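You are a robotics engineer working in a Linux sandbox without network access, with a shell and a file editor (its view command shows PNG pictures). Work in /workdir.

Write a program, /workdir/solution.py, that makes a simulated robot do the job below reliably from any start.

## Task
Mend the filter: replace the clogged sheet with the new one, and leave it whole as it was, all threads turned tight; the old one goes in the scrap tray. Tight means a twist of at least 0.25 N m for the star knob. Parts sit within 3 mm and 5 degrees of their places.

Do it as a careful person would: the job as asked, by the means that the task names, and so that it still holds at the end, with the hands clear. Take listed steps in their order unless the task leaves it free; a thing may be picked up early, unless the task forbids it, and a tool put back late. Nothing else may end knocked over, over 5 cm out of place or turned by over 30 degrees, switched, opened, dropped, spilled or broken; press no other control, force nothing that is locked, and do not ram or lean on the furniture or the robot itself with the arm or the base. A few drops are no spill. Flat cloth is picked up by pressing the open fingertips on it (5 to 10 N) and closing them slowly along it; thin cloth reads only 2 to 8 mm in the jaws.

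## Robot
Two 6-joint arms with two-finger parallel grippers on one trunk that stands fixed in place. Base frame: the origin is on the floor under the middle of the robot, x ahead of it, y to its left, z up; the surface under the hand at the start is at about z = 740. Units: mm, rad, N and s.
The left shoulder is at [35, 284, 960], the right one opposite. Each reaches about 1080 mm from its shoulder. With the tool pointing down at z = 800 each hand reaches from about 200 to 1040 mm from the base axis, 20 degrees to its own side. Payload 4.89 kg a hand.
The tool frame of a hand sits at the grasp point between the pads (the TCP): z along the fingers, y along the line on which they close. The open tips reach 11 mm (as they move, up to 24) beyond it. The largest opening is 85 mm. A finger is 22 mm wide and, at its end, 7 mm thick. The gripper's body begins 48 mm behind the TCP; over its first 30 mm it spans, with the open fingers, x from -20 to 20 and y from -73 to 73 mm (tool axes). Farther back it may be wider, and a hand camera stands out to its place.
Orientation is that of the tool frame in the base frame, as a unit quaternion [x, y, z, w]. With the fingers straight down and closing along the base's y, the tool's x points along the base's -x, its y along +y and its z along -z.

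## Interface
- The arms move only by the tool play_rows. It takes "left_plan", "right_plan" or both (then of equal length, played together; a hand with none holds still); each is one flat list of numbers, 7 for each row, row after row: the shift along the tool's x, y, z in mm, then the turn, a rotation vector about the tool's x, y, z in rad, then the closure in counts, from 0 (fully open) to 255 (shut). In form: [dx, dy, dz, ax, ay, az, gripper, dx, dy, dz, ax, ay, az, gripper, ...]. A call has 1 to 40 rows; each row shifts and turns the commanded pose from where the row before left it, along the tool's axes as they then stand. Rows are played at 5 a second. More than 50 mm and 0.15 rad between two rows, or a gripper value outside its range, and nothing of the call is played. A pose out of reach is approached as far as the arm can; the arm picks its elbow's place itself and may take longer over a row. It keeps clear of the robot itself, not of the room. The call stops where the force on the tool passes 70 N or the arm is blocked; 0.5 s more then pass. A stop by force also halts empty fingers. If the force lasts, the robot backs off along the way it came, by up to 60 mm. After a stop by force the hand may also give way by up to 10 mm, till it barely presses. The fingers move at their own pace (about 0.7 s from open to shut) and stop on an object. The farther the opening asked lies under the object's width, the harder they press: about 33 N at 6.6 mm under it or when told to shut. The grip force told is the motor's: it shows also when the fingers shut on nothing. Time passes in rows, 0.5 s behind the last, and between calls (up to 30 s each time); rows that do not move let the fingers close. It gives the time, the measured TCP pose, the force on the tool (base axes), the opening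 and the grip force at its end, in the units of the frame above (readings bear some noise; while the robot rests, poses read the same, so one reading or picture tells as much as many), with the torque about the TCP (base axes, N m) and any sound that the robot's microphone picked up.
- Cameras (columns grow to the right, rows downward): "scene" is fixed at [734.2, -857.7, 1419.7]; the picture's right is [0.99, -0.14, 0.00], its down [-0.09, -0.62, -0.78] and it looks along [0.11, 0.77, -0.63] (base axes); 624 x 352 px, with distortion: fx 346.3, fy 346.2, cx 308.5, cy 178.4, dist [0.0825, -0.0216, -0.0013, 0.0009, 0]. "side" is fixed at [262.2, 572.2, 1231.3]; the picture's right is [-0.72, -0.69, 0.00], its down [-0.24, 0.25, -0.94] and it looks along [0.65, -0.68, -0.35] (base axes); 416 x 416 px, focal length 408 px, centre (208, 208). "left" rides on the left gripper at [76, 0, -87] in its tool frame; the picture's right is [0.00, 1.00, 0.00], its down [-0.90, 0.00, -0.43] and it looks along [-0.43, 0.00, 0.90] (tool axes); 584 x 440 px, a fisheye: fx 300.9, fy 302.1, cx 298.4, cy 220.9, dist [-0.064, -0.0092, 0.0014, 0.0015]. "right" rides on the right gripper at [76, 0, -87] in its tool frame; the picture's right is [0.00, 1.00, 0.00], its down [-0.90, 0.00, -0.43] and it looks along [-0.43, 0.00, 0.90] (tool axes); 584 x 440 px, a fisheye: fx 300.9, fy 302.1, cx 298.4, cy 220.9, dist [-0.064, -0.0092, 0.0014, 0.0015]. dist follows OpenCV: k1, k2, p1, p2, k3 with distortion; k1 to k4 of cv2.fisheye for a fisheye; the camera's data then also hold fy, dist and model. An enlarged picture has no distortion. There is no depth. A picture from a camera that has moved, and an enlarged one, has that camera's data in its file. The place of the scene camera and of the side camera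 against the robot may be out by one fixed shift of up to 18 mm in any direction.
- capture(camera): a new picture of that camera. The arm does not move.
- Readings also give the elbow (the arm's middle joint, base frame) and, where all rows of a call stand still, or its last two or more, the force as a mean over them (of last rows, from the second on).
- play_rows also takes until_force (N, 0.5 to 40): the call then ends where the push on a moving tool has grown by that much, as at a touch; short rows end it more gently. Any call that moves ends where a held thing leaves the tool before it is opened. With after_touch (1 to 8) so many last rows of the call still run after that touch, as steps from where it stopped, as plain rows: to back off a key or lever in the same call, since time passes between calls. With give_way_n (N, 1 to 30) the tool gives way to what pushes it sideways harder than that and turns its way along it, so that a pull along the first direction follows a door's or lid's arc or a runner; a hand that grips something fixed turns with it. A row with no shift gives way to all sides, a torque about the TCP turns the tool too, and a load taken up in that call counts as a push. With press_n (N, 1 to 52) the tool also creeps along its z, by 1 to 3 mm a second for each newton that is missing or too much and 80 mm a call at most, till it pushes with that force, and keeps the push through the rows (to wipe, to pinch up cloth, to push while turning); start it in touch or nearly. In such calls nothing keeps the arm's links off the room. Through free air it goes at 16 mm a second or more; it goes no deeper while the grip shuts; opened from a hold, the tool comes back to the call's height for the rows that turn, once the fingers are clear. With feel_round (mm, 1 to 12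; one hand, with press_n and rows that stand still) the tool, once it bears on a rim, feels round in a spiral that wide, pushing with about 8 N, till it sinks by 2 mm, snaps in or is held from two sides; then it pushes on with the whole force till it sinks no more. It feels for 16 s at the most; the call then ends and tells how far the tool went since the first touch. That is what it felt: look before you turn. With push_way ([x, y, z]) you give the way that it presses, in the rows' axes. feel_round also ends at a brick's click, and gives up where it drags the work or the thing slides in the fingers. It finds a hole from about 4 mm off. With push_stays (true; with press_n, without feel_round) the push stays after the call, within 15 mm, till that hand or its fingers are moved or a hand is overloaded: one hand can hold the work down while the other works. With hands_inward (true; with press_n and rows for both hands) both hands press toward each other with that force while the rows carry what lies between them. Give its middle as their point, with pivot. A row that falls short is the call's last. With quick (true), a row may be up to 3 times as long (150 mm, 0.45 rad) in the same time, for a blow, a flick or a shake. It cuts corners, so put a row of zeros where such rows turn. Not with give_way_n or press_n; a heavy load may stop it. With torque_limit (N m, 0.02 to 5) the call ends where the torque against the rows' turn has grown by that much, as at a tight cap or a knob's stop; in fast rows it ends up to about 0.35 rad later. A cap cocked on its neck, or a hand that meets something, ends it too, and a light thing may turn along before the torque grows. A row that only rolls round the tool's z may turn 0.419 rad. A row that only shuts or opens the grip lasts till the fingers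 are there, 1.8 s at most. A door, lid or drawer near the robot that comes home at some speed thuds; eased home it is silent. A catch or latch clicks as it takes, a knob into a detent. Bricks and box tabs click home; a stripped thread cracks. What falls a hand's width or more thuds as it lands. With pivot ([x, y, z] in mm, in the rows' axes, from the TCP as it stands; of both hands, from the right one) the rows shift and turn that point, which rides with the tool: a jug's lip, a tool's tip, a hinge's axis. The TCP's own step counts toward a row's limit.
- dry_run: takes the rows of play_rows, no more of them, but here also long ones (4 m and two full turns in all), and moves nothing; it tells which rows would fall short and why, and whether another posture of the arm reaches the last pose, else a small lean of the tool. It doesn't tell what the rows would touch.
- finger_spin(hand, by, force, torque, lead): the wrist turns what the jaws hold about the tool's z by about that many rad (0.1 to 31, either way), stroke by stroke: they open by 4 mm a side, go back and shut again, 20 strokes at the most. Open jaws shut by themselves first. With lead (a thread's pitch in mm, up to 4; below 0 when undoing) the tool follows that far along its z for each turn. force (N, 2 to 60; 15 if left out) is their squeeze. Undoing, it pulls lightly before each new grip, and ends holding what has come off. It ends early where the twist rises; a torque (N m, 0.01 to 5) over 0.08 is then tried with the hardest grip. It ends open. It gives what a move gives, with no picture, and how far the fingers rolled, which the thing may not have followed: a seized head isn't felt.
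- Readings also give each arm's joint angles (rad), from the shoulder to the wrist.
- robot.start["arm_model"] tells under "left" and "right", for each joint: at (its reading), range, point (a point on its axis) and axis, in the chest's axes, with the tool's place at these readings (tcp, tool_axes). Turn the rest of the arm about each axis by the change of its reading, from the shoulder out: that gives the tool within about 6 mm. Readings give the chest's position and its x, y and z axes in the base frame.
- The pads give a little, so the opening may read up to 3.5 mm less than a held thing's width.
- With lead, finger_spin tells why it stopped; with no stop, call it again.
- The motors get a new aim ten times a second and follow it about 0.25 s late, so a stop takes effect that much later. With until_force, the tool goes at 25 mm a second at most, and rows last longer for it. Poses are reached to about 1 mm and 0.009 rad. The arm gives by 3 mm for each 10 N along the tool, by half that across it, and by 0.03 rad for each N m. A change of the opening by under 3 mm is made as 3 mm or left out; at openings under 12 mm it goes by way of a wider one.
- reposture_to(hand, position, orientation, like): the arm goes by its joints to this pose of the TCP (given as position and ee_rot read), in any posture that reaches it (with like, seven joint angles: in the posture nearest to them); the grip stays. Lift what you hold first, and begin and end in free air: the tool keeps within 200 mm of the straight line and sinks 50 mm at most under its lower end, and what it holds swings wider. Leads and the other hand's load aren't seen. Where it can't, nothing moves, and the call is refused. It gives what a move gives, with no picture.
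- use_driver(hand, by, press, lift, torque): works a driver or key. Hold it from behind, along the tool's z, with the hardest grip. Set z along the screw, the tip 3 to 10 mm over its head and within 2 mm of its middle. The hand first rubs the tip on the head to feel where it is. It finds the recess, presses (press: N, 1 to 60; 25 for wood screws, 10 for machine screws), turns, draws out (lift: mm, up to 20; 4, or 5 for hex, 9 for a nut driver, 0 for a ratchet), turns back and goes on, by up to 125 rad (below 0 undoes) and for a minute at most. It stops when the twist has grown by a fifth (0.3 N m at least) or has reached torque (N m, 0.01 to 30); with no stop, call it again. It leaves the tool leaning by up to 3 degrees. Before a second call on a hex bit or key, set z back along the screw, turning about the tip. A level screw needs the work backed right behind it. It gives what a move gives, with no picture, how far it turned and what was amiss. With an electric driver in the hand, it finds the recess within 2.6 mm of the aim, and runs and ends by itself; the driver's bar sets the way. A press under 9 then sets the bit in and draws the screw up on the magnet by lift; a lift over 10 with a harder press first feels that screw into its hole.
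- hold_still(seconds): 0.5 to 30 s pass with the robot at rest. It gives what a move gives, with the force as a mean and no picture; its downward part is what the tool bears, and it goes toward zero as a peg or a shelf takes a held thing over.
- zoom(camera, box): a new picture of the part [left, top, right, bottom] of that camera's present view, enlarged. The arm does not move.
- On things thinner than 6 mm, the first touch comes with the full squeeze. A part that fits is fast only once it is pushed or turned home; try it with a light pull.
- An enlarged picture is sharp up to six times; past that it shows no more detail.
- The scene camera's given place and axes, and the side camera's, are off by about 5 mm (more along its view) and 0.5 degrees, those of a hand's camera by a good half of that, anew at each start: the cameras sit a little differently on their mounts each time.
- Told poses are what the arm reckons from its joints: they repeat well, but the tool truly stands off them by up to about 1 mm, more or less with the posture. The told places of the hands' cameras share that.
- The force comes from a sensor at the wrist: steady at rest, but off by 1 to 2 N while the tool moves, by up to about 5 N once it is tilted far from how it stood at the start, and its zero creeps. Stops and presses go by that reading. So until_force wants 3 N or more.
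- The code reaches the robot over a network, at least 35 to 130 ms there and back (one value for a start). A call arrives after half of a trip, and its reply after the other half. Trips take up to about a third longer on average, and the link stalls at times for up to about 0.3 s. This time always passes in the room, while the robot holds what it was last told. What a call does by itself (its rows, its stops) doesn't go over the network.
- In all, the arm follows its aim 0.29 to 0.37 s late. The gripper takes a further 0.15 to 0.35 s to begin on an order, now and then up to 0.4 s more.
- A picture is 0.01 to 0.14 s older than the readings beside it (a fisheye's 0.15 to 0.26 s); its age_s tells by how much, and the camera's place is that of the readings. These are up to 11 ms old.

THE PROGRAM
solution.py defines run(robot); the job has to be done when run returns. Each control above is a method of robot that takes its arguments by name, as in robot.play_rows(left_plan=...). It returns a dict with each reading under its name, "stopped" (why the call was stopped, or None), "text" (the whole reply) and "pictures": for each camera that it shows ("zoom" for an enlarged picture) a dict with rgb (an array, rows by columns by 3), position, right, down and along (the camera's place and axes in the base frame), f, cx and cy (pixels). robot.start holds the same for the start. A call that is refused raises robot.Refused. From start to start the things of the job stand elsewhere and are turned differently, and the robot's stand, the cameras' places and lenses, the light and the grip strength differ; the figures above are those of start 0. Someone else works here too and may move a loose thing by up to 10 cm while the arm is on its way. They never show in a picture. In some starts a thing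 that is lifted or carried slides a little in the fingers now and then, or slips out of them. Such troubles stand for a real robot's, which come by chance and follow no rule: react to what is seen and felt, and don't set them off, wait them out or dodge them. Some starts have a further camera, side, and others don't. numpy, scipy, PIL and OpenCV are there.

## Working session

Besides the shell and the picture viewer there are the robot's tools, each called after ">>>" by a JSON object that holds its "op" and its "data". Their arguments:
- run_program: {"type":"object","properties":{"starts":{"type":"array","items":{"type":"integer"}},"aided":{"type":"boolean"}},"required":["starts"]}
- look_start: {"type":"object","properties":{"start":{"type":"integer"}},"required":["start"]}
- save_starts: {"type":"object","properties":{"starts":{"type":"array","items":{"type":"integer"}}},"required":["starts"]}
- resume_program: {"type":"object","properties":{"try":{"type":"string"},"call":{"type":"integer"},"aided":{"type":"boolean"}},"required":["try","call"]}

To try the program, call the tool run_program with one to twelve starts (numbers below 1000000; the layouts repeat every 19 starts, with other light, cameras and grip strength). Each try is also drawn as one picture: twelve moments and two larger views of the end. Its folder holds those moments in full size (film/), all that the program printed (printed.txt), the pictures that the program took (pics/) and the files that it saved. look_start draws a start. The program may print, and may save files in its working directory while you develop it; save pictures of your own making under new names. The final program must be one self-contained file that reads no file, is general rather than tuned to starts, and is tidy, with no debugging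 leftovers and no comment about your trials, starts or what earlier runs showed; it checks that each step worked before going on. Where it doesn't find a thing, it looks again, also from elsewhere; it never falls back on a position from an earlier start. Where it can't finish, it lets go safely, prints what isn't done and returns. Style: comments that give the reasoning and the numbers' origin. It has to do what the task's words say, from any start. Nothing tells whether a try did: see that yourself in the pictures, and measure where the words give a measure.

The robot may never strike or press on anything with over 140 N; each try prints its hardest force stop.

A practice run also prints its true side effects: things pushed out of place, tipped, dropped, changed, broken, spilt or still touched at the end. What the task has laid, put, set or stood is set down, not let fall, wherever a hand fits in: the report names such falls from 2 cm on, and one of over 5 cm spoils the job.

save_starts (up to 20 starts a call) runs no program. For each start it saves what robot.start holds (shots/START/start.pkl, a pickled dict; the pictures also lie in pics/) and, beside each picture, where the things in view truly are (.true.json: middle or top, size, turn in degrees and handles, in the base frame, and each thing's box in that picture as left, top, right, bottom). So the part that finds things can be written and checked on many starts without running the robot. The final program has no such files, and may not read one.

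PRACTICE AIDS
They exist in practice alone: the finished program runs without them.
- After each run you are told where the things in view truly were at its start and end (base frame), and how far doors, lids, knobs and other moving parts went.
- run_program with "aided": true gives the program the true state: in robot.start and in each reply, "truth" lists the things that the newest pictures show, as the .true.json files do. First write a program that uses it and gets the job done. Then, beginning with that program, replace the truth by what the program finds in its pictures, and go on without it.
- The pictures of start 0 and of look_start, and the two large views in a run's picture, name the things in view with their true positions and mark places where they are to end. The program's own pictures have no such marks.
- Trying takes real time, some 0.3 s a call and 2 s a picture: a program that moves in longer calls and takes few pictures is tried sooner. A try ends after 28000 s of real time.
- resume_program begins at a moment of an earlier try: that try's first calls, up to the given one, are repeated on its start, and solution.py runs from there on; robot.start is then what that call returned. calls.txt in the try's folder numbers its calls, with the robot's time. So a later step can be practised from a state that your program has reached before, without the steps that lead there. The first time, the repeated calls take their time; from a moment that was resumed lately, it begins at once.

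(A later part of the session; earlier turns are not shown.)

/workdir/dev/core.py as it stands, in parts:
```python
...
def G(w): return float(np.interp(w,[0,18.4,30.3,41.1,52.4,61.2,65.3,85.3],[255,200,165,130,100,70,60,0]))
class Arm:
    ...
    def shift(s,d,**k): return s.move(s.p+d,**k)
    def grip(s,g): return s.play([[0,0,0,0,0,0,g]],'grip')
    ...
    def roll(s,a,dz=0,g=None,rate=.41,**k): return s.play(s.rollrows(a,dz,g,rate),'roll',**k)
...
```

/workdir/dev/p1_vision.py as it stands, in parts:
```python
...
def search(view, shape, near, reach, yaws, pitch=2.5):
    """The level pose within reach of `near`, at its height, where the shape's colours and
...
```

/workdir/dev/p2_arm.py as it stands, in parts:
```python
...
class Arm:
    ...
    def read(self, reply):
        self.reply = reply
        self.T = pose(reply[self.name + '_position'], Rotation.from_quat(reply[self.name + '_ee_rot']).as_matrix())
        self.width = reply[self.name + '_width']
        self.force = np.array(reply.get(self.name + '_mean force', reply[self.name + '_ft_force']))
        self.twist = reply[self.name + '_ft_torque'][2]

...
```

>>> {"op": "run_program", "data": {"starts": [0,2,7], "aided": true}}

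```text
start 0: the program ran to its end; ended at 1017 s after 617 calls; force stops 0; side effects: none; picture: runs/014_start0/film.png
truly, at the start (base frame, mm): new sheet middle [886.0, 199.0, 758.0], turned -106.0 degrees; hop screen middle [860.0, -50.0, 806.0], turned -90.0 degrees; filter frame middle [860.0, -50.0, 797.0], turned -90.0 degrees; pressure plate middle [860.0, -50.0, 840.0], turned -90.0 degrees; star knob middle [860.0, 18.0, 833.0], turned -90.0 degrees; star knob middle [860.0, -118.0, 833.0], turned -90.0 degrees; clogged sheet middle [860.0, -50.0, 788.0], turned -90.0 degrees; scrap tray top [880.0, -370.0, 744.0], turned -90.0 degrees; scrap tray middle [880.0, -370.0, 755.0], turned -90.0 degrees
truly, at the end (base frame, mm): new sheet middle [860.0, -50.0, 788.0], turned -90.0 degrees; hop screen middle [860.0, -51.0, 806.0], turned -90.0 degrees; filter frame middle [859.0, -50.0, 797.0], turned -90.0 degrees; pressure plate middle [860.0, -50.0, 840.0], turned -90.0 degrees; star knob middle [860.0, 18.0, 833.0], turned 7.0 degrees; star knob middle [860.0, -118.0, 833.0], turned -39.0 degrees; clogged sheet middle [881.0, -370.0, 746.0], turned -91.0 degrees; scrap tray top [880.0, -370.0, 744.0], turned -90.0 degrees
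Done.

start 2: the program ran to its end; ended at 627 s after 376 calls; force stops 0; side effects: none; picture: runs/014_start2/film.png
truly, at the start (base frame, mm): new sheet middle [908.0, 428.0, 758.0], turned -82.0 degrees; hop screen middle [860.0, 100.0, 806.0], turned -90.0 degrees; filter frame middle [860.0, 100.0, 797.0], turned -90.0 degrees; pressure plate middle [860.0, 100.0, 840.0], turned -90.0 degrees; star knob middle [860.0, 168.0, 833.0], turned -90.0 degrees; star knob middle [860.0, 32.0, 833.0], turned -90.0 degrees; clogged sheet middle [860.0, 100.0, 788.0], turned -90.0 degrees; scrap tray top [880.0, -220.0, 744.0], turned -90.0 degrees
truly, at the end (base frame, mm): new sheet middle [909.0, 427.0, 758.0], turned -82.0 degrees; hop screen middle [688.0, 101.0, 742.0], turned -90.0 degrees; filter frame middle [683.0, 562.0, 747.0], turned -90.0 degrees; pressure plate middle [684.0, -92.0, 772.0], turned -90.0 degrees; star knob middle [683.0, 268.0, 756.0], turned -31.0 degrees; star knob middle [661.0, -240.0, 756.0], turned -10.0 degrees; clogged sheet middle [881.0, -220.0, 746.0], turned -90.0 degrees; scrap tray top [880.0, -220.0, 744.0], turned -90.0 degrees; sheet rest middle [810.0, 414.0, 748.0], turned -82.0 degrees
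Mishap: the fingers met something over the new sheet
Mishap: the fingers met something over the new sheet
Mishap: the jaws missed the new sheet
Mishap: the jaws missed the new sheet
Mishap: the fingers met something over the new sheet
Not done: the fingers met something over the new sheet

start 7: the program ran to its end; ended at 1062 s after 623 calls; force stops 0; side effects: none; picture: runs/014_start7/film.png
truly, at the start (base frame, mm): new sheet middle [933.0, 219.0, 758.0], turned -107.0 degrees; hop screen middle [860.0, 0.0, 806.0], turned -90.0 degrees; filter frame middle [860.0, 0.0, 797.0], turned -90.0 degrees; pressure plate middle [860.0, 0.0, 840.0], turned -90.0 degrees; star knob middle [860.0, 68.0, 833.0], turned -90.0 degrees; star knob middle [860.0, -68.0, 833.0], turned -90.0 degrees; clogged sheet middle [860.0, 0.0, 788.0], turned -90.0 degrees; scrap tray top [880.0, -320.0, 744.0], turned -90.0 degrees; sheet rest middle [837.0, 249.0, 748.0], turned -107.0 degrees
truly, at the end (base frame, mm): new sheet middle [860.0, 0.0, 788.0], turned -90.0 degrees; hop screen middle [860.0, -1.0, 806.0], turned -91.0 degrees; filter frame middle [860.0, -1.0, 797.0], turned -90.0 degrees; pressure plate middle [860.0, 0.0, 840.0], turned -90.0 degrees; star knob middle [860.0, 68.0, 833.0], turned 9.0 degrees; star knob middle [860.0, -68.0, 833.0], turned -50.0 degrees; clogged sheet middle [881.0, -321.0, 746.0], turned -90.0 degrees; scrap tray top [880.0, -320.0, 744.0], turned -90.0 degrees
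Done.
```

```bash
cd /workdir; ls runs/014_start2; f=$(find runs/014_start2 -name log.txt); n=$(grep -n "== stack new" $f | head -1 | cut -d: -f1); sed -n "$n,+42p" $f | cut -c1-250
```

```text
calls.txt
film
film.png
free.png
log.txt
pics
printed.txt
solution.py
== stack new sheet
== take new sheet 
== approach new sheet 
  #304 513s r 2r [ -2.34  -0.04 -94.77   0.     0.     0.  ] g119 > [811.4, -219.7, 922.0] q 0.089 F [-0.1, 0.7, -1.0] M -0.02 w 45.2 0.1  
  #305 516s r 9r [ 309.02 -210.64 -162.13   -0.      0.02   -0.  ] g119 > [500.3, -429.6, 1080.0] q -0.333 F [0.1, 0.8, -0.8] M 0.0 w 45.2 0.0  
== hover left new sheet 
  #306 518s l 9r [ 0.   0.   0.   0.   0.  -3.3] g159 > [501.2, 429.8, 1080.4] q 2.972 F [0.0, -0.5, -0.7] M 0.02 w 32.5 0.1  
  #307 521s l 9r [369.03  40.56 157.77   0.01   0.     0.16] g159 > [872.2, 424.8, 921.2] q 2.978 F [-0.1, 0.0, -0.6] M 0.0 w 32.5 0.1  
  #308 522s l 2r [ 0.47  1.41 73.59 -0.01  0.   -0.  ] g159 > [872.8, 423.7, 847.7] q 2.976 F [-0.6, -0.4, -0.4] M 0.02 w 32.5 0.0  
== see left new sheet
  #309 524s l still > [872.8, 423.7, 847.9] q 2.976 F [-0.4, -0.3, -0.25] M 0.0 w 32.5 0.1  
  #310 capture left
    search new sheet r20 (910.0 428.5 756.9 y8.9 t0.000) 0.74
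    fit new sheet (909.5 427.6 758.2 y8.4 t0.006) share 0.93 n259  centre [909.46 427.58 760.18] truth [([908.0, 428.0, 758.0], 8.0, 0)]
== grasp left new sheet 
  #311 525s l 1r [0. 0. 0. 0. 0. 0.] g119 > [872.8, 423.7, 847.9] q 2.985 F [-0.36, -0.31, -0.34] M 0.01 w 45.2 0.1  
  #312 527s l 2r [  0.44  -0.15 -74.     0.    -0.     0.01] g119 > [872.7, 423.7, 921.6] q 2.976 F [-0.4, 0.5, -1.4] M -0.01 w 45.2 0.1  
  #313 528s l 1r [-32.52   6.13  -0.57  -0.    -0.01  -0.  ] g119 > [840.3, 417.8, 922.1] q 2.976 F [0.1, -0.1, -0.7] M 0.0 w 45.2 0.1  
  #314 529s l 2r [ 0.18  0.29 88.22  0.    0.   -0.  ] g119 > [840.3, 417.6, 834.5] q 2.978 F [0.1, -0.3, 0.2] M 0.01 w 45.2 0.0  
  #315 530s l 1r [-0.08  0.22  0.62 -0.   -0.   -0.  ] g119 > [840.2, 416.8, 833.3] q 2.978 F [-0.1, -0.3, -0.5] M -0.01 w 45.2 0.1  
          ~ new sheet [([909.0, 428.0, 758.0], 8.0, 0)]
  #316 533s l 11r [-0.11  0.11 54.42  0.    0.    0.  ] g119 until_f=4 > [840.4, 417.1, 782.6] q 2.978 F [-0.1, -0.1, 0.4] M -0.01 w 45.2 0.0 STOP in row 11 (left hand): the force on the tool changed by as much as was asked; the commanded pose now l 
  #317 534s l still > [840.5, 417.2, 782.6] q 2.978 F [-0.25, -0.01, 0.16] M 0.0 w 45.2 0.1  
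!! grasp Mishap('the fingers met something over the new sheet')
!! take Mishap('the fingers met something over the new sheet')
!! stack Mishap('the fingers met something over the new sheet')
== let_go
  #318 540s l 23r [   0.23   -0.23 -114.3     0.      0.      0.  ] g119 until_f=10 > [840.2, 417.1, 897.2] q 2.978 F [-0.4, -0.1, -0.3] M 0.0 w 45.2 0.2  
== stack new sheet
== take new sheet 
== approach new sheet 
== hover left new sheet 
  #319 540s l 1r [  0.05  -0.05 -24.7   -0.     0.     0.  ] g119 > [839.9, 417.0, 922.2] q 2.978 F [-0.6, -0.4, -0.6] M 0.01 w 45.2 0.0  
  #320 541s l 1r [32.07 -5.81  0.38 -0.   -0.   -0.  ] g119 > [872.2, 423.0, 922.0] q 2.974 F [-0.5, -0.2, -0.2] M 0.01 w 45.2 0.0  
  #321 543s l 2r [-0.04 -0.44 73.12  0.01  0.   -0.  ] g119 > [872.4, 423.3, 848.3] q 2.978 F [0.1, -0.3, -0.2] M 0.0 w 45.2 0.0  
== see left new sheet
  #322 544s l still > [872.4, 423.4, 848.4] q 2.978 F [-0.02, -0.32, -0.28] M 0.02 w 45.2 0.1  
  #323 capture left
    search new sheet r20 (909.5 427.6 758.2 y8.6 t0.000) 0.74
    fit new sheet (909.5 427.6 758.2 y8.4 t0.007) share 0.93 n257  centre [909.45 427.56 760.2 ] truth [([909.0, 428.0, 758.0], 8.0, 0)]
== grasp left new sheet 
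  #324 545s l 2r [  0.3   -0.07 -73.5    0.     0.     0.  ] g119 > [872.8, 423.4, 921.6] q 2.978 F [-0.1, -0.5, -0.2] M 0.02 w 45.2 0.0  
  #325 546s l 1r [-32.62   5.85  -0.38  -0.    -0.    -0.  ] g119 > [839.8, 417.7, 921.5] q 2.978 F [-0.5, 0.3, -0.5] M -0.01 w 45.2 0.1  
```

```bash
cd /workdir; f=$(find runs/014_start0 -name log.txt); grep -E "^== (unscrew|park|scrap|stack|set_on|screw_down|calibrate)|!!|   filter|spot " $f | cut -c1-200;  n=$(grep -n "== stack new" $f | head -1 | cut -d: -f1); sed -n "$n,+100p" $f | cut -c1-210
```

```text
== calibrate right
   filter (860.1 -50.2 786.1 y-0.1 t0.000) yaw mrad -1.7 mount [ 77.45  -3.38 -86.25] [([860.0, -50.0, 797.0], 0.0, 0)]
== calibrate left
   filter (859.8 -49.9 786.9 y0.1 t0.000) yaw mrad 2.1 mount [ 74.93  -1.09 -87.57] [([860.0, -50.0, 797.0], 0.0, 0)]
== reserve_spot screen
   spot screen (687.8 -50.3 740.9 y0.1 t0.000)
== reserve_spot plate
   spot plate (684.2 -242.3 740.9 y0.1 t0.000)
== reserve_spot frame
   spot frame (684.6 -438.3 740.9 y0.1 t0.000)
== reserve_spot right knob
   spot right knob (800.9 -562.1 740.9 y0.1 t0.000)
== reserve_spot left knob
   spot left knob (683.5 121.7 740.9 y0.1 t0.000)
== unscrew right knob
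== park right knob right
== unscrew left knob
== park left knob left
== park plate
== park screen
== park frame
== scrap old sheet
== stack new sheet
== stack frame
== stack screen
== stack plate
== set_on_stud right knob
== screw_down right knob
== set_on_stud left knob
== screw_down left knob
== stack new sheet
== take new sheet 
== approach new sheet 
  #299 494s r 2r [ -0.89   0.07 -94.49   0.     0.     0.  ] g119 > [811.5, -370.2, 921.8] q -0.105 F [0.0, -0.1, -0.5] M -0.03 w 45.2 0.1  
  #300 497s r 8r [ 310.51  -61.2  -159.6    -0.      0.01   -0.01] g119 > [499.8, -430.1, 1080.4] q -0.332 F [-0.1, 0.0, -0.4] M -0.02 w 45.2 0.0  
== hover left new sheet 
  #301 499s l 9r [ 0.    0.    0.    0.    0.   -3.29] g80 > [498.9, 429.0, 1080.8] q 2.96 F [-0.3, -0.2, 0.0] M 0.0 w 58.8 0.0  
  #302 502s l 10r [361.06 202.14 158.41  -0.     0.     0.42] g80 > [852.7, 209.5, 921.7] q 2.96 F [-0.3, -0.5, -0.4] M 0.0 w 58.8 0.1  
  #303 503s l 2r [ 0.47 -0.02 74.1  -0.    0.    0.  ] g80 > [853.8, 209.5, 848.2] q 2.958 F [0.0, -0.6, 0.2] M 0.01 w 58.8 0.1  
== see left new sheet
  #304 504s l still > [853.5, 209.5, 848.0] q 2.958 F [0.23, -0.88, 0.47] M 0.01 w 58.8 0.0  
  #305 capture left
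    search new sheet r20 (884.6 198.6 756.9 y-15.7 t0.000) 0.74
    fit new sheet (885.6 199.1 758.5 y-15.7 t0.006) share 0.93 n255  centre [885.64 199.12 760.55] truth [([886.0, 199.0, 758.0], -16.0, 0)]
== grasp left new sheet 
  #306 506s l 1r [0. 0. 0. 0. 0. 0.] g119 > [853.6, 209.5, 848.0] q 2.958 F [0.26, -0.86, 0.51] M 0.0 w 45.6 0.1  
  #307 507s l 2r [  0.19   0.27 -73.9    0.     0.     0.  ] g119 > [853.3, 209.5, 922.3] q 2.958 F [-0.5, 0.4, -0.1] M -0.01 w 45.6 0.1  
  #308 508s l 1r [-36.05   1.38   0.24   0.    -0.    -0.  ] g119 > [818.6, 217.7, 921.9] q 2.955 F [0.4, -0.2, 0.0] M -0.01 w 45.6 0.1  
  #309 509s l 2r [-0.13  0.01 87.65 -0.    0.   -0.  ] g119 > [818.4, 218.1, 833.7] q 2.96 F [0.8, 0.5, 0.4] M 0.0 w 45.6 0.0  
  #310 510s l 1r [-0.13  0.12 -0.55  0.01 -0.    0.  ] g119 > [818.2, 218.4, 834.8] q 2.953 F [0.9, -0.3, 0.6] M 0.0 w 45.6 0.1  
  #311 513s l 12r [-0.08  0.24 55.55  0.    0.    0.  ] g119 until_f=4 > [818.4, 218.1, 779.4] q 2.953 F [-0.1, 0.1, 1.5] M 0.01 w 45.6 0.0  
  #312 514s l still > [818.5, 218.1, 779.7] q 2.953 F [-0.22, -0.01, 1.53] M 0.02 w 45.6 0.0  
  #313 516s l 1r [0. 0. 0. 0. 0. 0.] g174 > [818.4, 218.1, 779.7] q 2.953 F [-0.28, -0.03, 1.61] M 0.01 w 29.9 17.9  
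  #314 517s l still > [818.4, 218.1, 779.7] q 2.953 F [-0.3, 0.02, 1.68] M 0.02 w 29.9 18.6  
== lift left
          ~ new sheet [([885.0, 199.0, 842.0], -16.0, 0)]
  #315 522s l 18r [  0.12  -0.36 -85.25   0.     0.     0.  ] g174 until_f=18 > [818.0, 218.4, 864.0] q 2.953 F [-0.2, 0.2, -0.6] M -0.01 w 29.9 18.3  
== check_hold left
  #316 522s l still > [818.1, 218.4, 863.9] q 2.953 F [-0.33, 0.2, -0.63] M -0.01 w 29.9 19.0  
  #317 capture left
    fit new sheet (885.3 199.5 842.8 y-15.6 t0.005) share 0.90 n168  centre [885.34 199.54 844.78] truth [([885.0, 199.0, 842.0], -16.0, 0)]
   hold True [69.82 -0.17 21.19] [  0.43  -0.35 313.79]
== carry left 
          ~ new sheet [([847.0, -90.0, 842.0], -35.0, 1)]
  #318 525s l 8r [ 83.65 255.4   -2.12   0.    -0.01   0.33] g174 > [789.7, -50.9, 864.7] q 2.953 F [0.6, -0.4, -0.2] M 0.01 w 29.9 18.7  
          ~ new sheet [([860.0, -51.0, 844.0], 0.0, 0)]
  #319 530s l 19r [0.   0.   0.   0.   0.   5.68] g174 > [790.2, -50.6, 865.5] q -2.723 F [-0.4, 0.0, 0.5] M 0.0 w 29.9 18.2  
          ~ new sheet [([860.0, -50.0, 843.0], 0.0, 0)]
  #320 531s l 1r [-0.12 -0.51  0.17  0.    0.    0.  ] g174 > [790.3, -49.6, 865.4] q -2.733 F [0.0, -0.3, 0.1] M -0.01 w 29.9 18.5  
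== check_hold left
  #321 532s l still > [790.3, -49.6, 865.4] q -2.733 F [0.21, -0.14, 0.24] M -0.01 w 29.9 18.3  
  #322 capture left
    fit new sheet (860.0 -49.9 843.9 y-0.3 t0.003) share 0.90 n173  centre [860.02 -49.93 845.9 ] truth [([860.0, -50.0, 843.0], 0.0, 0)]
   hold True [69.81 -0.19 21.21] [  0.47  -0.18 313.79]
== align left 
          ~ new sheet [([860.0, -50.0, 833.0], 0.0, 0)]
  #323 533s l 1r [-0.2   0.55 10.17  0.    0.   -0.01] g174 > [789.8, -50.6, 854.9] q -2.723 F [-0.4, -0.5, 1.0] M 0.0 w 29.9 18.9  
  #324 534s l 1r [ 0.26 -0.49 -0.33 -0.   -0.   -0.  ] g174 > [789.8, -50.4, 855.0] q -2.723 F [-0.2, -0.4, 1.1] M 0.0 w 29.9 18.6  
          ~ new sheet [([860.0, -50.0, 833.0], 0.0, 1)]
  #325 535s l 1r [ 0.26 -0.29 -0.23 -0.   -0.   -0.  ] g174 > [790.5, -49.7, 855.7] q -2.728 F [0.0, -0.6, 0.1] M 0.0 w 29.9 18.4  
          ~ new sheet [([860.0, -50.0, 833.0], 0.0, 0)]
  #326 536s l 1r [-0.44  0.42  0.47  0.    0.01 -0.  ] g174 > [790.3, -49.7, 855.3] q -2.726 F [0.3, -0.5, 0.5] M 0.0 w 29.9 18.7  
          ~ new sheet [([860.0, -50.0, 834.0], 0.0, 0)]
  #327 537s l 1r [-0.24  0.42  0.07  0.   -0.   -0.  ] g174 > [790.3, -49.8, 855.3] q -2.724 F [0.1, -0.1, 0.1] M 0.0 w 29.9 18.4  
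          ~ new sheet [([860.0, -51.0, 825.0], 0.0, 0)]
  #328 539s l 7r [0.   0.07 8.19 0.   0.   0.  ] g174 until_f=5 > [789.9, -50.8, 846.8] q -2.723 F [0.2, -0.4, 0.4] M 0.01 w 29.9 18.2  
== check_hold left
  #329 540s l still > [790.0, -50.8, 846.9] q -2.723 F [0.06, -0.26, 0.28] M 0.0 w 29.9 18.5  
  #330 capture left
    fit new sheet (859.9 -50.6 825.7 y0.1 t0.006) share 0.84 n174  centre [859.85 -50.57 827.73] truth [([860.0, -51.0, 825.0], 0.0, 0)]
   hold True [69.84 -0.2  21.22] [  0.49  -0.41 313.77]
          ~ new sheet [([859.0, -50.0, 790.0], 0.0, 0)]
  #331 543s l 12r [-0.02  0.28 34.83  0.    0.    0.  ] g174 until_f=10 > [789.5, -50.1, 811.9] q -2.724 F [-0.6, 0.6, 0.4] M 0.01 w 29.9 18.7  
          ~ new sheet [([860.0, -51.0, 788.0], 0.0, 0)]
  #332 545s l 4r [0.   0.04 5.28 0.   0.   0.  ] g174 until_f=4 > [789.9, -50.5, 809.8] q -2.724 F [-0.3, 0.1, 1.6] M 0.01 w 29.9 18.4 STOP in row 4 (left hand): the force on the tool changed by as much as was 
== check_hold left
  #333 546s l still > [789.9, -50.6, 809.9] q -2.724 F [-0.16, -0.09, 1.13] M 0.01 w 29.9 18.7  
  #334 capture left
    fit new sheet (859.8 -50.4 788.9 y0.1 t0.005) share 0.82 n166  centre [859.78 -50.42 790.88] truth [([860.0, -51.0, 788.0], 0.0, 0)]
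   hold True [69.85 -0.18 21.14] [  0.55  -0.35 313.77]
== release left
          ~ new sheet [([860.0, -50.0, 788.0], 0.0, 0)]
  #335 548s l 1r [0. 0. 0. 0. 0. 0.] g119 > [790.0, -49.7, 809.8] q -2.726 F [-0.12, -0.1, 0.65] M 0.0 w 45.2 0.0  
  #336 549s l 3r [ -0.09  -0.12 -15.     0.     0.     0.  ] g119 until_f=8 > [789.9, -50.5, 824.5] q -2.724 F [-0.6, 0.1, -0.2] M -0.02 w 45.2 0.1  
  #337 550s l 1r [ -0.27  -0.36 -45.     0.     0.     0.  ] g119 > [789.5, -50.3, 869.5] q -2.724 F [-0.1, -0.4, 0.0] M -0.01 w 45.2 0.0  
== see left new sheet
  #338 551s l still > [789.6, -50.3, 869.2] q -2.724 F [-0.09, -0.43, -0.25] M -0.02 w 45.2 0.0  
  #339 capture left
    search new sheet r20 (859.8 -49.9 786.9 y0.4 t0.000) 0.66
    fit new sheet (859.8 -49.8 788.3 y-0.1 t0.004) share 0.90 n230  centre [859.83 -49.76 790.33] truth [([860.0, -50.0, 788.0], 0.0, 0)]
== stack frame
== take frame 
== approach frame 
  #340 553s l 2r [ -0.37  -0.34 -52.7    0.     0.     0.  ] g119 > [789.1, -50.5, 922.1] q -2.724 F [-0.5, 0.2, -0.1] M -0.03 w 45.2 0.0  
  #341 555s l 6r [ 0.    0.    0.    0.    0.   -2.39] g119 > [789.4, -50.4, 922.1] q -0.328 F [-0.1, -0.7, 0.2] M 0.0 w 45.2 0.1  
  #342 558s l 13r [ 444.76  321.47 -154.88    0.01   -0.01   -0.75] g119 > [499.4, 430.1, 1079.0] q -0.333 F [-0.3, -1.0, -0.1] M 0.0 w 45.2 0.1  
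== hover right frame 
  #343 561s r 6r [-222.82   -4.51  158.77   -0.      0.     -0.  ] g119 > [722.9, -434.9, 920.9] q -0.225 F [-0.1, 0.1, 0.2] M 0.0 w 45.2 0.0  
  #344 562s r 2r [-0.16  0.49 83.   -0.   -0.   -0.  ] g119 > [723.0, -434.9, 837.6] q -0.234 F [0.0, 0.1, 0.3] M 0.01 w 45.2 0.1  
== see right frame
  #345 563s r still > [722.8, -434.9, 837.7] q -0.234 F [-0.23, 0.2, 0.55] M 0.0 w 45.2 0.1  
  #346 capture right
    search frame r20 (685.4 -438.0 740.9 y0.4 t0.000) 0.70
    fit frame (685.3 -437.9 740.9 y0.1 t0.007) share 0.86 n390  centre [ 685.36 -437.84  747.93] truth [([685.0, -438.0, 747.0], 0.0, 0)]
== grasp right frame 
  #347 564s r 1r [0. 0. 0. 0. 0. 0.] g159 > [722.8, -434.9, 837.7] q -0.234 F [-0.26, 0.22, 0.57] M 0.01 w 32.3 0.0  
  #348 565s r 2r [ -0.17  -0.17 -84.2    0.     0.     0.  ] g159 > [722.8, -435.0, 922.4] q -0.234 F [0.2, -0.1, -0.2] M -0.03 w 32.3 0.0  
  #349 566s r 1r [37.51 -2.55  0.43 -0.    0.    0.01] g159 > [685.4, -437.8, 922.1] q -0.246 F [0.1, 0.5, 0.0] M -0.01 w 32.3 0.1  
  #350 568s r 3r [ 0.22 -0.58 99.17  0.01  0.   -0.  ] g159 > [684.8, -438.3, 822.6] q -0.244 F [0.1, -0.6, 0.5] M 0.01 w 32.3 0.1  
  #351 569s r 1r [-0.51  0.45 -0.34 -0.   -0.   -0.  ] g159 > [685.4, -437.5, 822.6] q -0.243 F [-0.3, 0.0, 0.4] M 0.01 w 32.3 0.1  
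  #352 572s r 11r [-0.22  0.11 54.67  0.    0.    0.  ] g159 until_f=4 > [685.3, -438.0, 767.6] q -0.243 F [0.2, 0.2, -0.1] M 0.0 w 32.3 0.1  
```

```bash
cd /workdir; for s in 0 7; do f=runs/014_start$s/log.txt; grep -c "== align" $f; grep -E "   filter" $f; done; f=runs/014_start7/log.txt; n=$(grep -n "== set_on_stud right" $f | head -1 | cut -d: -f1); sed -n "$((n+14)),+135p" $f | grep -v -E "^==|~" | sed -E 's/the commanded pose.*//; s/ +/ /g' | cut -c1-190
```

```text
4
   filter (860.1 -50.2 786.1 y-0.1 t0.000) yaw mrad -1.7 mount [ 77.45  -3.38 -86.25] [([860.0, -50.0, 797.0], 0.0, 0)]
   filter (859.8 -49.9 786.9 y0.1 t0.000) yaw mrad 2.1 mount [ 74.93  -1.09 -87.57] [([860.0, -50.0, 797.0], 0.0, 0)]
4
   filter (860.0 0.3 786.6 y-0.1 t0.000) yaw mrad -0.9 mount [ 76.14  -0.36 -84.46] [([860.0, 0.0, 797.0], 0.0, 0)]
   filter (860.8 0.8 787.3 y0.1 t0.000) yaw mrad 2.4 mount [ 74.56  -1.23 -85.82] [([860.0, 0.0, 797.0], 0.0, 0)]
 #463 741s r 1r [0. 0. 0. 0. 0. 0.] g80 > [792.6, -473.6, 847.1] q -2.046 F [0.38, -0.43, 0.39] M -0.01 w 58.1 0.0 
 #464 742s r 2r [ 0.28 -0.61 -75.2 0. 0. 0. ] g80 > [793.3, -474.5, 922.4] q -2.046 F [0.9, 0.0, -0.5] M -0.03 w 58.1 0.1 
 #465 743s r 1r [34.25 -0.73 0.24 -0.01 -0. -0.04] g80 > [801.0, -506.4, 923.2] q -2.131 F [0.2, -0.1, 0.9] M -0.02 w 58.1 0.0 
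 #466 745s r 2r [ 1.49 -0.44 90.99 0.01 0. 0. ] g80 > [801.9, -508.7, 831.4] q -2.135 F [0.5, -0.3, 0.7] M -0.01 w 58.1 0.0 
 #467 746s r 1r [-1.01 0.22 -0.81 -0. -0. 0. ] g80 > [801.8, -507.2, 832.6] q -2.131 F [0.5, -0.4, 0.7] M -0.02 w 58.1 0.0 
 #468 749s r 12r [-0.11 0.22 55.39 0. 0. 0. ] g80 until_f=4 > [802.0, -507.3, 777.3] q -2.133 F [0.5, -0.4, 0.5] M -0.01 w 58.1 0.0 
 #469 750s r still > [802.0, -507.3, 777.4] q -2.133 F [0.59, -0.15, 0.3] M -0.01 w 58.1 0.1 
 #470 751s r 1r [0. 0. 0. 0. 0. 0.] g255 > [802.0, -507.3, 777.5] q -2.129 F [0.61, -0.09, 0.44] M -0.01 w 40.7 39.8 
 #471 752s r still > [802.0, -507.3, 777.5] q -2.129 F [0.74, -0.05, 0.5] M -0.01 w 40.7 40.3 
 #472 757s r 21r [ 0.2 -0.41 -102.89 0. 0. 0. ] g255 until_f=18 > [801.3, -507.5, 880.8] q -2.129 F [0.4, 0.1, -0.7] M -0.02 w 40.7 40.0 
 hold True [ 0. -0. 36.] [-0.01 -0.01 -0. ]
 #473 761s r 13r [-348.24 -265.59 0.52 -0. -0. -0.56] g255 > [861.6, -68.4, 879.8] q -2.126 F [0.4, -0.1, -0.5] M -0.01 w 40.7 39.7 
 #474 763s r 1r [-1.59 0.56 9.21 0.01 0.01 -0.01] g255 > [859.7, -67.4, 869.9] q -2.131 F [0.2, 0.3, -0.6] M -0.02 w 40.7 39.9 
 #475 764s r 1r [ 0.42 0.04 -0.7 -0. -0. 0. ] g255 > [860.0, -67.3, 870.8] q -2.131 F [0.1, 0.4, -0.5] M -0.03 w 40.7 39.9 
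 #476 766s r 10r [-0.03 0.01 14. 0. 0. 0. ] g255 until_f=4 > [860.3, -67.6, 864.2] q -2.131 F [0.4, -1.8, -0.4] M -0.02 w 40.7 39.3 STOP in row 7 (right hand): the force on the tool changed 
 #477 767s r still > [860.3, -67.6, 865.2] q -2.131 F [0.38, -0.08, -0.3] M -0.03 w 40.7 40.0 
 #478 785s r 2r [0. 0. 0. 0. 0. 0.] g255 press_n=6 feel_ro=5 > [860.1, -67.9, 863.9] q -2.14 F [0.49, -0.08, 5.06] M -0.02 w 40.7 40.2 ['the right tool went since the first touch: [-0.1, -0.
 #479 786s r 1r [0. 0. 0. 0. 0. 0.] g80 > [859.9, -67.9, 863.9] q -2.14 F [0.7, -0.6, 0.53] M -0.01 w 58.3 0.0 
 #480 788s r 3r [ -0.02 -0.22 -15. 0. 0. 0. ] g80 until_f=8 > [861.8, -66.8, 874.2] q -2.14 F [0.6, -0.4, 0.3] M -0.03 w 58.3 0.0 
 #481 789s r 1r [ 0.21 -0.95 -44.99 0. 0. 0. ] g80 > [861.9, -67.1, 919.0] q -2.14 F [0.3, 0.1, -0.3] M -0.02 w 58.3 0.0 
 #482 791s r 6r [0. 0. 0. 0. 0. 2.39] g80 > [862.0, -66.6, 919.6] q 0.251 F [0.6, 0.3, -0.1] M -0.03 w 58.3 0.0 
 #483 792s r 1r [-22.29 -5.92 -12.69 0.01 0.02 0.01] g80 > [883.9, -73.2, 932.4] q 0.248 F [0.0, -0.2, 0.5] M -0.04 w 58.3 0.0 
 #484 793s r still > [884.1, -73.2, 932.4] q 0.248 F [0.12, -0.24, 0.48] M -0.03 w 58.3 0.1 
 #485 capture right
 search knob r10 (857.5 -67.7 826.6 y12.9 t0.000) 0.75
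 fit knob (859.4 -67.9 826.6 y16.7 t0.000) share 0.86 n37 centre [859.41 -67.86 843.07] truth [([683.0, 172.0, 756.0], 110.0, 0), ([860.0, -68.0, 842.0], 77.0, 0)]
 #486 795s r 6r [ 0. 0. 0. 0. 0. -2.37] g80 > [883.9, -72.5, 932.3] q -2.128 F [0.5, 0.3, 0.3] M -0.02 w 58.3 0.1 
 #487 796s r 1r [-20.51 13.18 14.74 -0. 0. -0.01] g80 > [860.3, -67.8, 917.4] q -2.122 F [0.5, 0.2, 0.3] M -0.03 w 58.3 0.0 
 #488 797s r 1r [-0.29 0.17 -0.2 -0. 0. -0. ] g80 > [860.4, -67.6, 918.0] q -2.122 F [0.9, 0.4, 0.5] M -0.02 w 58.3 0.0 
 #489 800s r 12r [ 0.04 0.1 55.4 0. 0. 0. ] g80 until_f=4 > [859.8, -67.8, 863.0] q -2.122 F [0.5, 0.0, 0.8] M -0.02 w 58.3 0.1 
 #490 801s r still > [859.8, -67.9, 863.0] q -2.122 F [0.52, -0.13, 0.62] M -0.02 w 58.3 0.0 
 #491 804s r 1r [0. 0. 0. 0. 0. 0.] g255 > [859.8, -67.8, 863.1] q -2.128 F [0.35, -0.26, 0.41] M -0.01 w 40.7 39.5 
 #492 804s r still > [859.8, -67.8, 863.1] q -2.128 F [0.33, -0.31, 0.29] M -0.02 w 40.7 39.4 
 #493 808s r 13r [0. 0. 0. 0. 0. 5.11] g255 press_n=4 torque_=0.2 > [860.0, -68.1, 861.9] q 2.983 F [-0.8, 1.0, 3.4] M 0.02 w 40.7 39.6 
 #494 810s r 1r [0. 0. 0. 0. 0. 0.] g80 > [859.9, -68.0, 860.6] q 2.985 F [0.39, -0.06, 0.96] M -0.01 w 58.3 0.1 
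 #495 813s r 13r [ 0. 0. -1.28 0. 0. -5.24] g80 > [860.1, -67.9, 861.6] q -2.255 F [0.6, -0.3, 0.3] M -0.02 w 58.3 0.1 
 #496 815s r 1r [0. 0. 0. 0. 0. 0.] g255 > [860.0, -68.0, 861.9] q -2.255 F [0.58, -0.23, 0.39] M -0.02 w 40.7 39.4 
 #497 819s r 13r [0. 0. 0. 0. 0. 5.24] g255 press_n=4 torque_=0.2 > [859.9, -67.9, 860.8] q 2.986 F [-0.1, -0.2, 4.1] M 0.01 w 40.7 39.9 
 #498 820s r 1r [0. 0. 0. 0. 0. 0.] g80 > [860.0, -67.9, 859.0] q 2.979 F [0.38, 0.2, 1.75] M -0.01 w 58.3 0.0 
 #499 824s r 13r [ 0. 0. -1.63 0. 0. -5.24] g80 > [859.7, -67.5, 860.3] q -2.257 F [0.3, -0.1, 0.3] M -0.02 w 58.3 0.0 
 #500 826s r 1r [0. 0. 0. 0. 0. 0.] g255 > [859.8, -67.6, 860.5] q -2.257 F [0.07, 0.03, 0.52] M -0.02 w 40.7 39.5 
 #501 829s r 13r [0. 0. 1.25 0. 0. 5.24] g255 torque_=0.2 > [859.8, -68.1, 859.2] q 2.981 F [-0.2, 0.1, 0.5] M 0.02 w 40.7 39.6 
 #502 830s r 1r [0. 0. 0. 0. 0. 0.] g80 > [859.8, -68.1, 859.3] q 2.981 F [0.14, 0.06, 0.57] M -0.02 w 58.3 0.0 
 #503 834s r 13r [ 0. 0. -0.08 0. 0. -5.24] g80 > [859.8, -67.9, 859.5] q -2.257 F [0.4, -0.3, 0.6] M -0.02 w 58.3 0.0 
 #504 836s r 1r [0. 0. 0. 0. 0. 0.] g255 > [859.8, -67.8, 859.7] q -2.255 F [0.24, -0.23, 0.64] M -0.03 w 40.7 39.8 
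 #505 839s r 13r [0. 0. 1.25 0. 0. 5.23] g255 torque_=0.2 > [859.9, -67.9, 858.4] q 2.981 F [0.5, -0.4, 3.1] M 0.01 w 40.7 39.4 
 #506 840s r 1r [0. 0. 0. 0. 0. 0.] g80 > [859.8, -67.8, 857.8] q 2.981 F [0.53, -0.37, 1.55] M -0.02 w 58.3 0.1 
 #507 844s r 13r [ 0. 0. -0.33 0. 0. -5.24] g80 > [859.7, -67.5, 857.4] q -2.26 F [0.3, 0.0, 0.3] M -0.02 w 58.3 0.1 
 #508 846s r 1r [0. 0. 0. 0. 0. 0.] g255 > [859.8, -67.5, 857.8] q -2.258 F [0.21, -0.04, 0.57] M -0.03 w 40.7 39.8 
 #509 849s r 13r [0. 0. 1.25 0. 0. 5.24] g255 torque_=0.2 > [859.5, -68.1, 856.4] q 2.979 F [0.0, 0.1, 0.4] M 0.02 w 40.7 39.2 
 #510 851s r 1r [0. 0. 0. 0. 0. 0.] g80 > [859.5, -68.0, 856.4] q 2.979 F [0.3, 0.08, 0.29] M -0.03 w 58.3 0.1 
 #511 854s r 13r [ 0. 0. -0.48 0. 0. -5.24] g80 > [860.0, -67.6, 856.6] q -2.258 F [0.4, -0.6, 0.7] M -0.03 w 58.3 0.0 
 #512 856s r 1r [0. 0. 0. 0. 0. 0.] g255 > [859.6, -67.8, 856.9] q -2.257 F [0.44, -0.72, 1.05] M -0.03 w 40.7 39.9 
 #513 859s r 13r [0. 0. 1.25 0. 0. 5.24] g255 torque_=0.2 > [859.7, -68.0, 855.6] q 2.978 F [1.0, -0.9, 3.2] M 0.02 w 40.7 40.2 
 #514 860s r 1r [0. 0. 0. 0. 0. 0.] g80 > [859.7, -68.0, 855.6] q 2.978 F [0.69, -0.53, 1.4] M -0.03 w 58.3 0.0 
 #515 864s r 13r [ 0. 0. -0.03 0. 0. -5.24] g80 > [859.8, -67.7, 855.6] q -2.257 F [0.2, -1.0, 0.9] M -0.02 w 58.3 0.0 
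 #516 866s r 1r [0. 0. 0. 0. 0. 0.] g255 > [859.8, -67.7, 855.6] q -2.258 F [0.37, -0.84, 0.62] M -0.02 w 40.7 39.7 
 #517 875s r 38r [0. 0. 1.25 0. 0. 5.24] g255 torque_=0.2 > [859.9, -68.2, 854.3] q 2.981 F [-0.6, -0.7, -0.5] M -0.05 w 40.7 39.6 
 #518 877s r 1r [0. 0. 0. 0. 0. 0.] g80 > [859.6, -68.2, 855.3] q 2.981 F [0.05, -0.3, -0.36] M -0.03 w 58.3 0.0 
 #519 881s r 13r [ 0. 0. 0.92 0. 0. -5.24] g80 > [860.0, -67.7, 854.3] q -2.258 F [0.6, -0.4, 0.6] M -0.03 w 58.3 0.0 
 #520 882s r 1r [0. 0. 0. 0. 0. 0.] g255 > [860.0, -67.8, 854.2] q -2.257 F [0.65, -0.33, 0.79] M -0.01 w 40.7 39.5 
 #521 885s r 38r [0. 0. 1.25 0. 0. 5.24] g255 torque_=0.2 > [860.2, -67.8, 853.9] q -0.962 F [-2.4, -0.7, 3.0] M -0.23 w 40.7 40.2 STOP in row 11 (right hand): the torque grew by the amount 
 #522 886s r 1r [0. 0. 0. 0. 0. 0.03] g255 > [860.2, -67.8, 853.8] q -0.949 F [-1.4, -1.0, 3.0] M 0.23 w 40.7 39.6 
 #523 887s r 1r [0. 0. 0. 0. 0. 0.03] g255 > [860.2, -67.8, 853.8] q -0.923 F [3.7, -1.1, 0.5] M 0.28 w 40.7 39.8 
 #524 888s r 1r [0. 0. 0. 0. 0. 0.03] g255 > [860.1, -67.8, 853.8] q -0.89 F [-0.2, -0.3, 0.8] M 0.15 w 40.7 39.4 
 #525 889s r 1r [0. 0. 0. 0. 0. 0.03] g255 > [860.1, -67.8, 853.7] q -0.864 F [2.5, -1.0, 0.6] M 0.23 w 40.7 39.4 
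 #526 890s r 1r [0. 0. 0. 0. 0. 0.03] g255 > [860.1, -67.8, 853.6] q -0.833 F [2.8, -1.0, 0.9] M 0.17 w 40.7 40.2 
 #527 891s r 1r [0. 0. 0. 0. 0. 0.03] g255 > [860.1, -67.8, 853.6] q -0.803 F [0.2, -0.1, 0.7] M 0.15 w 40.7 39.4 
 #528 892s r 1r [0. 0. 0. 0. 0. 0.03] g255 > [860.1, -67.8, 853.5] q -0.773 F [-0.4, -0.4, 0.6] M 0.18 w 40.7 39.8 
 #529 892s r 1r [0. 0. 0. 0. 0. 0.03] g255 > [860.1, -67.8, 853.4] q -0.745 F [4.3, -0.4, 0.9] M 0.25 w 40.7 39.9 
 #530 893s r 1r [0. 0. 0. 0. 0. 0.03] g255 > [860.1, -67.8, 853.4] q -0.716 F [1.0, -0.9, 0.7] M 0.28 w 40.7 39.4 
 #531 894s r 1r [0. 0. 0. 0. 0. 0.03] g255 > [860.1, -67.8, 853.3] q -0.686 F [2.2, -1.0, 0.5] M 0.33 w 40.7 39.9 
 #532 896s r 1r [0. 0. 0. 0. 0. 0.03] g255 > [860.0, -67.7, 853.0] q -0.653 F [-1.5, -0.1, 0.5] M 0.31 w 40.7 40.4 
 #533 897s r 1r [0. 0. 0. 0. 0. 0.03] g255 > [860.0, -67.7, 852.9] q -0.628 F [-0.1, -1.3, -0.4] M 0.42 w 40.7 39.7 
 #534 898s r 1r [0. 0. 0. 0. 0. 0.03] g255 > [860.0, -67.7, 852.8] q -0.602 F [2.1, -2.0, -2.4] M 0.26 w 40.7 39.8 
 #535 899s r 1r [0. 0. 0. 0. 0. 0.03] g255 > [860.1, -67.7, 852.7] q -0.572 F [0.6, -1.6, -2.0] M 0.39 w 40.7 39.7 
 #536 900s r 1r [0. 0. 0. 0. 0. 0.03] g255 > [860.1, -67.7, 852.6] q -0.541 F [-0.8, -1.0, -1.9] M 0.42 w 40.7 39.9 
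 #537 901s r 1r [0. 0. 0. 0. 0. 0.03] g255 > [860.1, -67.7, 852.5] q -0.508 F [-2.4, -0.3, -2.1] M 0.42 w 40.7 39.9 
 #538 902s r 1r [0. 0. 0. 0. 0. 0.03] g255 > [860.3, -68.0, 852.4] q -0.482 F [1.2, -1.7, -4.6] M 0.32 w 40.7 40.5 
 #539 903s r 1r [0. 0. 0. 0. 0. 0.03] g255 > [860.3, -68.0, 852.3] q -0.45 F [-0.6, -1.3, -5.3] M 0.51 w 40.7 39.6 
 #540 904s r 1r [0. 0. 0. 0. 0. 0.03] g255 > [860.3, -68.0, 852.2] q -0.422 F [0.1, -1.8, -5.2] M 0.36 w 40.7 39.6 
```

View /workdir/runs/014_start7/film.png

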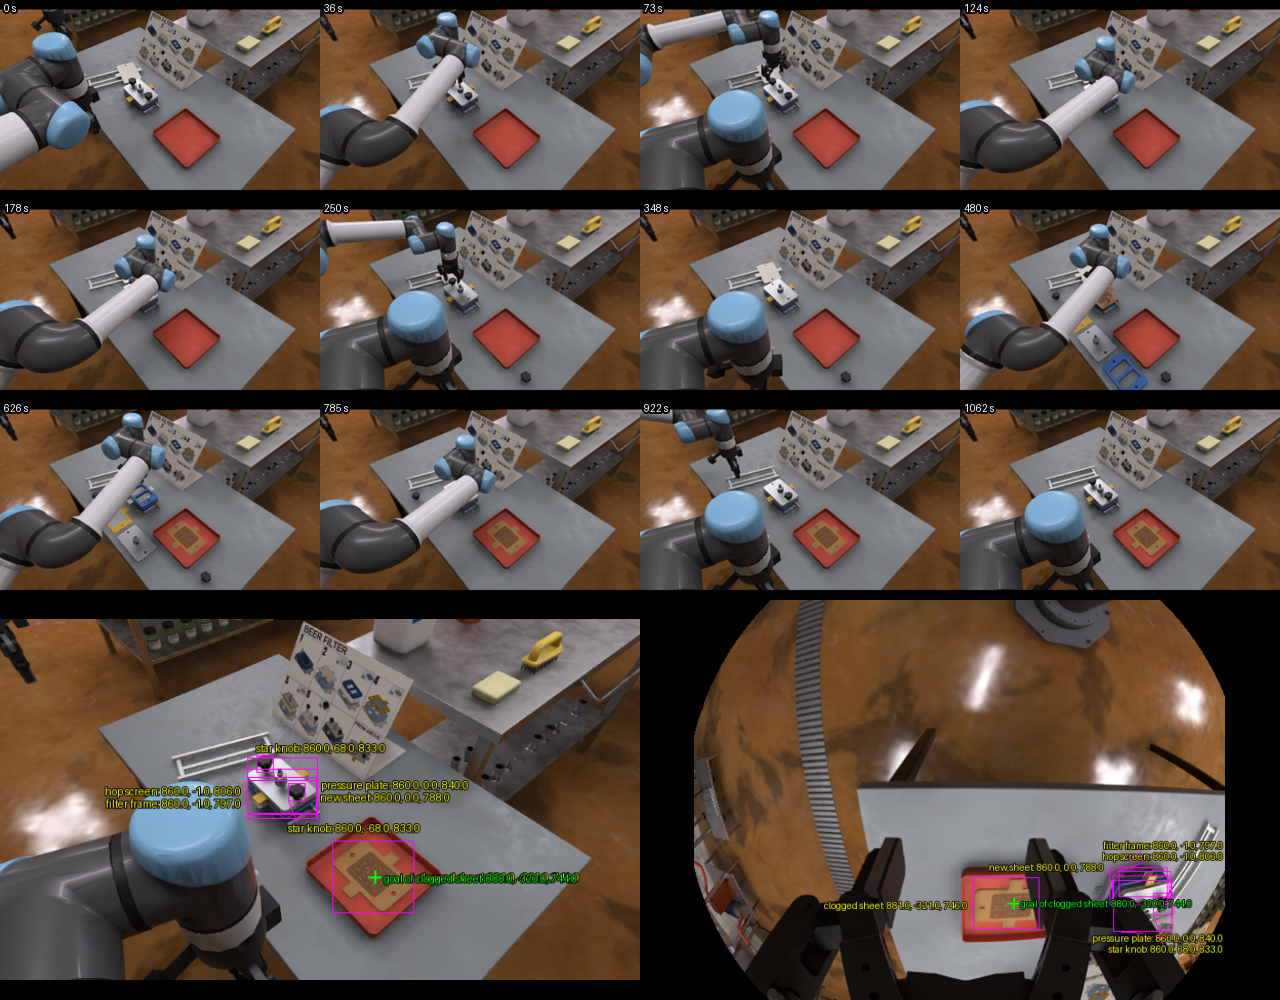

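```bash
cd /workdir; cat > dev/tight.py <<'E'
import sys,re
for f in sys.argv[1:]:
    L=open(f).read().split('\n'); out=None; yaw=''
    for l in L:
        if '~ star knob' in l: yaw=re.findall(r'\], (-?[\d.]+),',l)
        if l.startswith('== tighten'): out=[]; y0=yaw
        elif out is not None:
            if l.startswith('=='): print(f.split('/')[1],len(out),' '.join(out),y0,yaw,l); out=None
            elif ' M ' in l: out.append(re.search(r' M (\S+)',l).group(1))
E
python3 dev/tight.py runs/014_start[07]/log.txt; f=runs/014_start7/log.txt; n=$(grep -n "== unscrew right" $f | head -1 | cut -d: -f1); sed -n "$((n+20)),+62p" $f | grep -v -E "^==" | sed -E 's/the commanded pose.*//; s/ +/ /g' | cut -c1-170 | awk 'NR<14 || NR>42'
```

```text
014_start0 22 0.27 0.26 0.3 0.24 0.27 0.04 0.34 0.28 0.36 0.38 0.34 0.28 0.3 0.21 0.55 0.48 0.35 0.38 0.35 0.61 0.41 0.48 ['105.0', '80.0'] ['105.0', '51.0'] == release right
014_start0 6 0.34 0.35 0.43 0.47 0.53 0.43 ['105.0', '51.0'] ['97.0', '51.0'] == release left
014_start7 21 0.23 0.28 0.15 0.23 0.17 0.15 0.18 0.25 0.28 0.33 0.31 0.42 0.26 0.39 0.42 0.42 0.32 0.51 0.36 0.55 0.56 ['110.0', '69.0'] ['110.0', '41.0'] == release right
014_start7 7 0.26 0.16 0.38 0.41 0.43 0.55 0.53 ['107.0', '40.0'] ['99.0', '40.0'] == release left
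 #74 111s r 1r [0. 0. 0. 0. 0. 0.] g255 > [860.1, -67.9, 854.2] q 2.365 F [-0.2, -0.38, 1.65] M 0.13 w 40.7 39.7 
 #75 112s r still > [860.1, -67.9, 854.0] q 2.365 F [-0.36, -0.29, 3.07] M -0.08 w 40.7 39.9 
 ~ star knob [([860.0, 68.0, 833.0], 0.0, 0), ([860.0, -68.0, 835.0], -54.0, 0)]
 #76 116s r 14r [ 0. 0. -1.28 0. 0. -5.35] g255 > [860.0, -67.9, 855.5] q -2.985 F [-2.0, -1.3, -0.4] M -0.05 w 40.7 39.8 
 #77 117s r 4r [ 0. -0.02 -12. 0. 0. 0. ] g255 until_f=6 > [860.0, -67.9, 855.5] q -2.985 F [-1.2, -0.3, -2.1] M -0.03 w 40.7 39.8 STOP in row 3 (right hand): the force o
 #78 118s r 1r [0. 0. 0. 0. 0. 0.] g80 > [860.0, -67.9, 855.6] q -2.985 F [-0.67, -0.14, -0.56] M 0.0 w 58.3 0.1 
 #79 122s r 13r [0. 0. 0.32 0. 0. 5.24] g80 > [859.9, -67.7, 855.5] q 2.253 F [-0.1, -0.2, -0.2] M -0.01 w 58.3 0.0 
 #80 124s r 1r [0. 0. 0. 0. 0. 0.] g255 > [860.1, -67.8, 855.7] q 2.251 F [0.05, -0.23, 0.28] M -0.01 w 40.7 38.9 
 ~ star knob [([860.0, 68.0, 833.0], 0.0, 0), ([860.0, -68.0, 836.0], 246.0, 0)]
 #81 127s r 13r [ 0. 0. -0.83 0. 0. -5.23] g255 > [860.2, -67.8, 856.7] q -2.981 F [-2.3, -1.9, -0.1] M -0.06 w 40.7 39.4 
 #82 128s r 4r [ 0. 0. -12. 0. 0. 0.] g255 until_f=6 > [860.2, -67.8, 856.7] q -2.981 F [-1.4, -0.2, -1.8] M -0.03 w 40.7 39.5 STOP in row 3 (right hand): the force on th
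 #83 130s r 1r [0. 0. 0. 0. 0. 0.] g80 > [860.2, -67.8, 856.8] q -2.981 F [-0.87, -0.05, -0.41] M -0.03 w 58.3 0.0 
 #84 133s r 13r [0. 0. 0.27 0. 0. 5.24] g80 > [859.5, -67.4, 857.3] q 2.26 F [-0.9, 0.1, -0.3] M -0.02 w 58.3 0.1 
 #107 185s r 4r [ 0. 0. -12. 0. 0. 0.] g255 until_f=6 > [859.7, -67.8, 863.5] q -2.985 F [-0.9, -0.5, -2.2] M 0.02 w 40.7 39.9 STOP in row 4 (right hand): the force on th
 #108 186s r 1r [0. 0. 0. 0. 0. 0.] g80 > [859.7, -67.8, 863.5] q -2.985 F [-0.23, 0.2, -0.67] M -0.02 w 58.3 0.0 
 #109 190s r 13r [0. 0. 0.72 0. 0. 5.24] g80 > [859.8, -67.7, 862.4] q 2.258 F [-0.1, 0.2, 0.0] M -0.02 w 58.3 0.1 
 #110 192s r 1r [0. 0. 0. 0. 0. 0.] g255 > [860.0, -67.8, 862.5] q 2.255 F [0.07, 0.1, 0.24] M 0.0 w 40.7 39.7 
 ~ star knob [([860.0, 68.0, 833.0], 0.0, 0), ([860.0, -68.0, 843.0], 248.0, 1)]
 #111 195s r 13r [ 0. 0. -1.53 0. 0. -5.24] g255 > [860.1, -67.5, 863.6] q -2.983 F [-0.3, 0.6, -0.3] M -0.02 w 40.7 39.9 
 ~ star knob [([860.0, 68.0, 833.0], 0.0, 0), ([860.0, -68.0, 855.0], 248.0, 1)]
 #112 197s r 4r [ -0.05 0.09 -12. 0. 0. 0. ] g255 until_f=6 > [860.0, -67.7, 875.4] q -2.981 F [-0.3, -0.3, -0.8] M -0.03 w 40.7 39.5 
 ~ star knob [([860.0, 68.0, 833.0], 0.0, 0), ([860.0, -68.0, 861.0], 248.0, 1)]
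 #113 198s r 2r [-0.03 0.03 -5.06 0. 0. 0. ] g255 until_f=18 > [860.2, -67.6, 881.2] q -2.981 F [-0.7, 0.0, -1.0] M -0.03 w 40.7 39.3 
 hold True [-0. 0. 36.] [ 0. 0. -209.44]
```

```bash
cd /workdir; cat > dev/e11.py <<'E'
def K(a):
    for t in a.r.get('truth',[]):
        if 'knob' in t['name'] and 'centre' in t and t['centre'][1]<-60: return t['yaw']
def run(robot):
    a=Arm(robot,'right',255); a.show=lambda t:None
    for name,d,n in (('undo',-.03,24),('do',.03,50),('undo',-.03,40)):
        out=[]
        for i in range(n):
            a.roll(d,rate=.03); s=[l[:80] for l in a.r['text'].split('\n')[1:] if not l.startswith(('left','right','chest'))]
            out.append('%d:%.2f%s'%(K(a),a.M[2],s or ''))
        print(name,*out)
    a.grip(G(56)); a.shift([0,0,40])
E
cat dev/core.py dev/e11.py > solution.py
```

```text
(no output)
```

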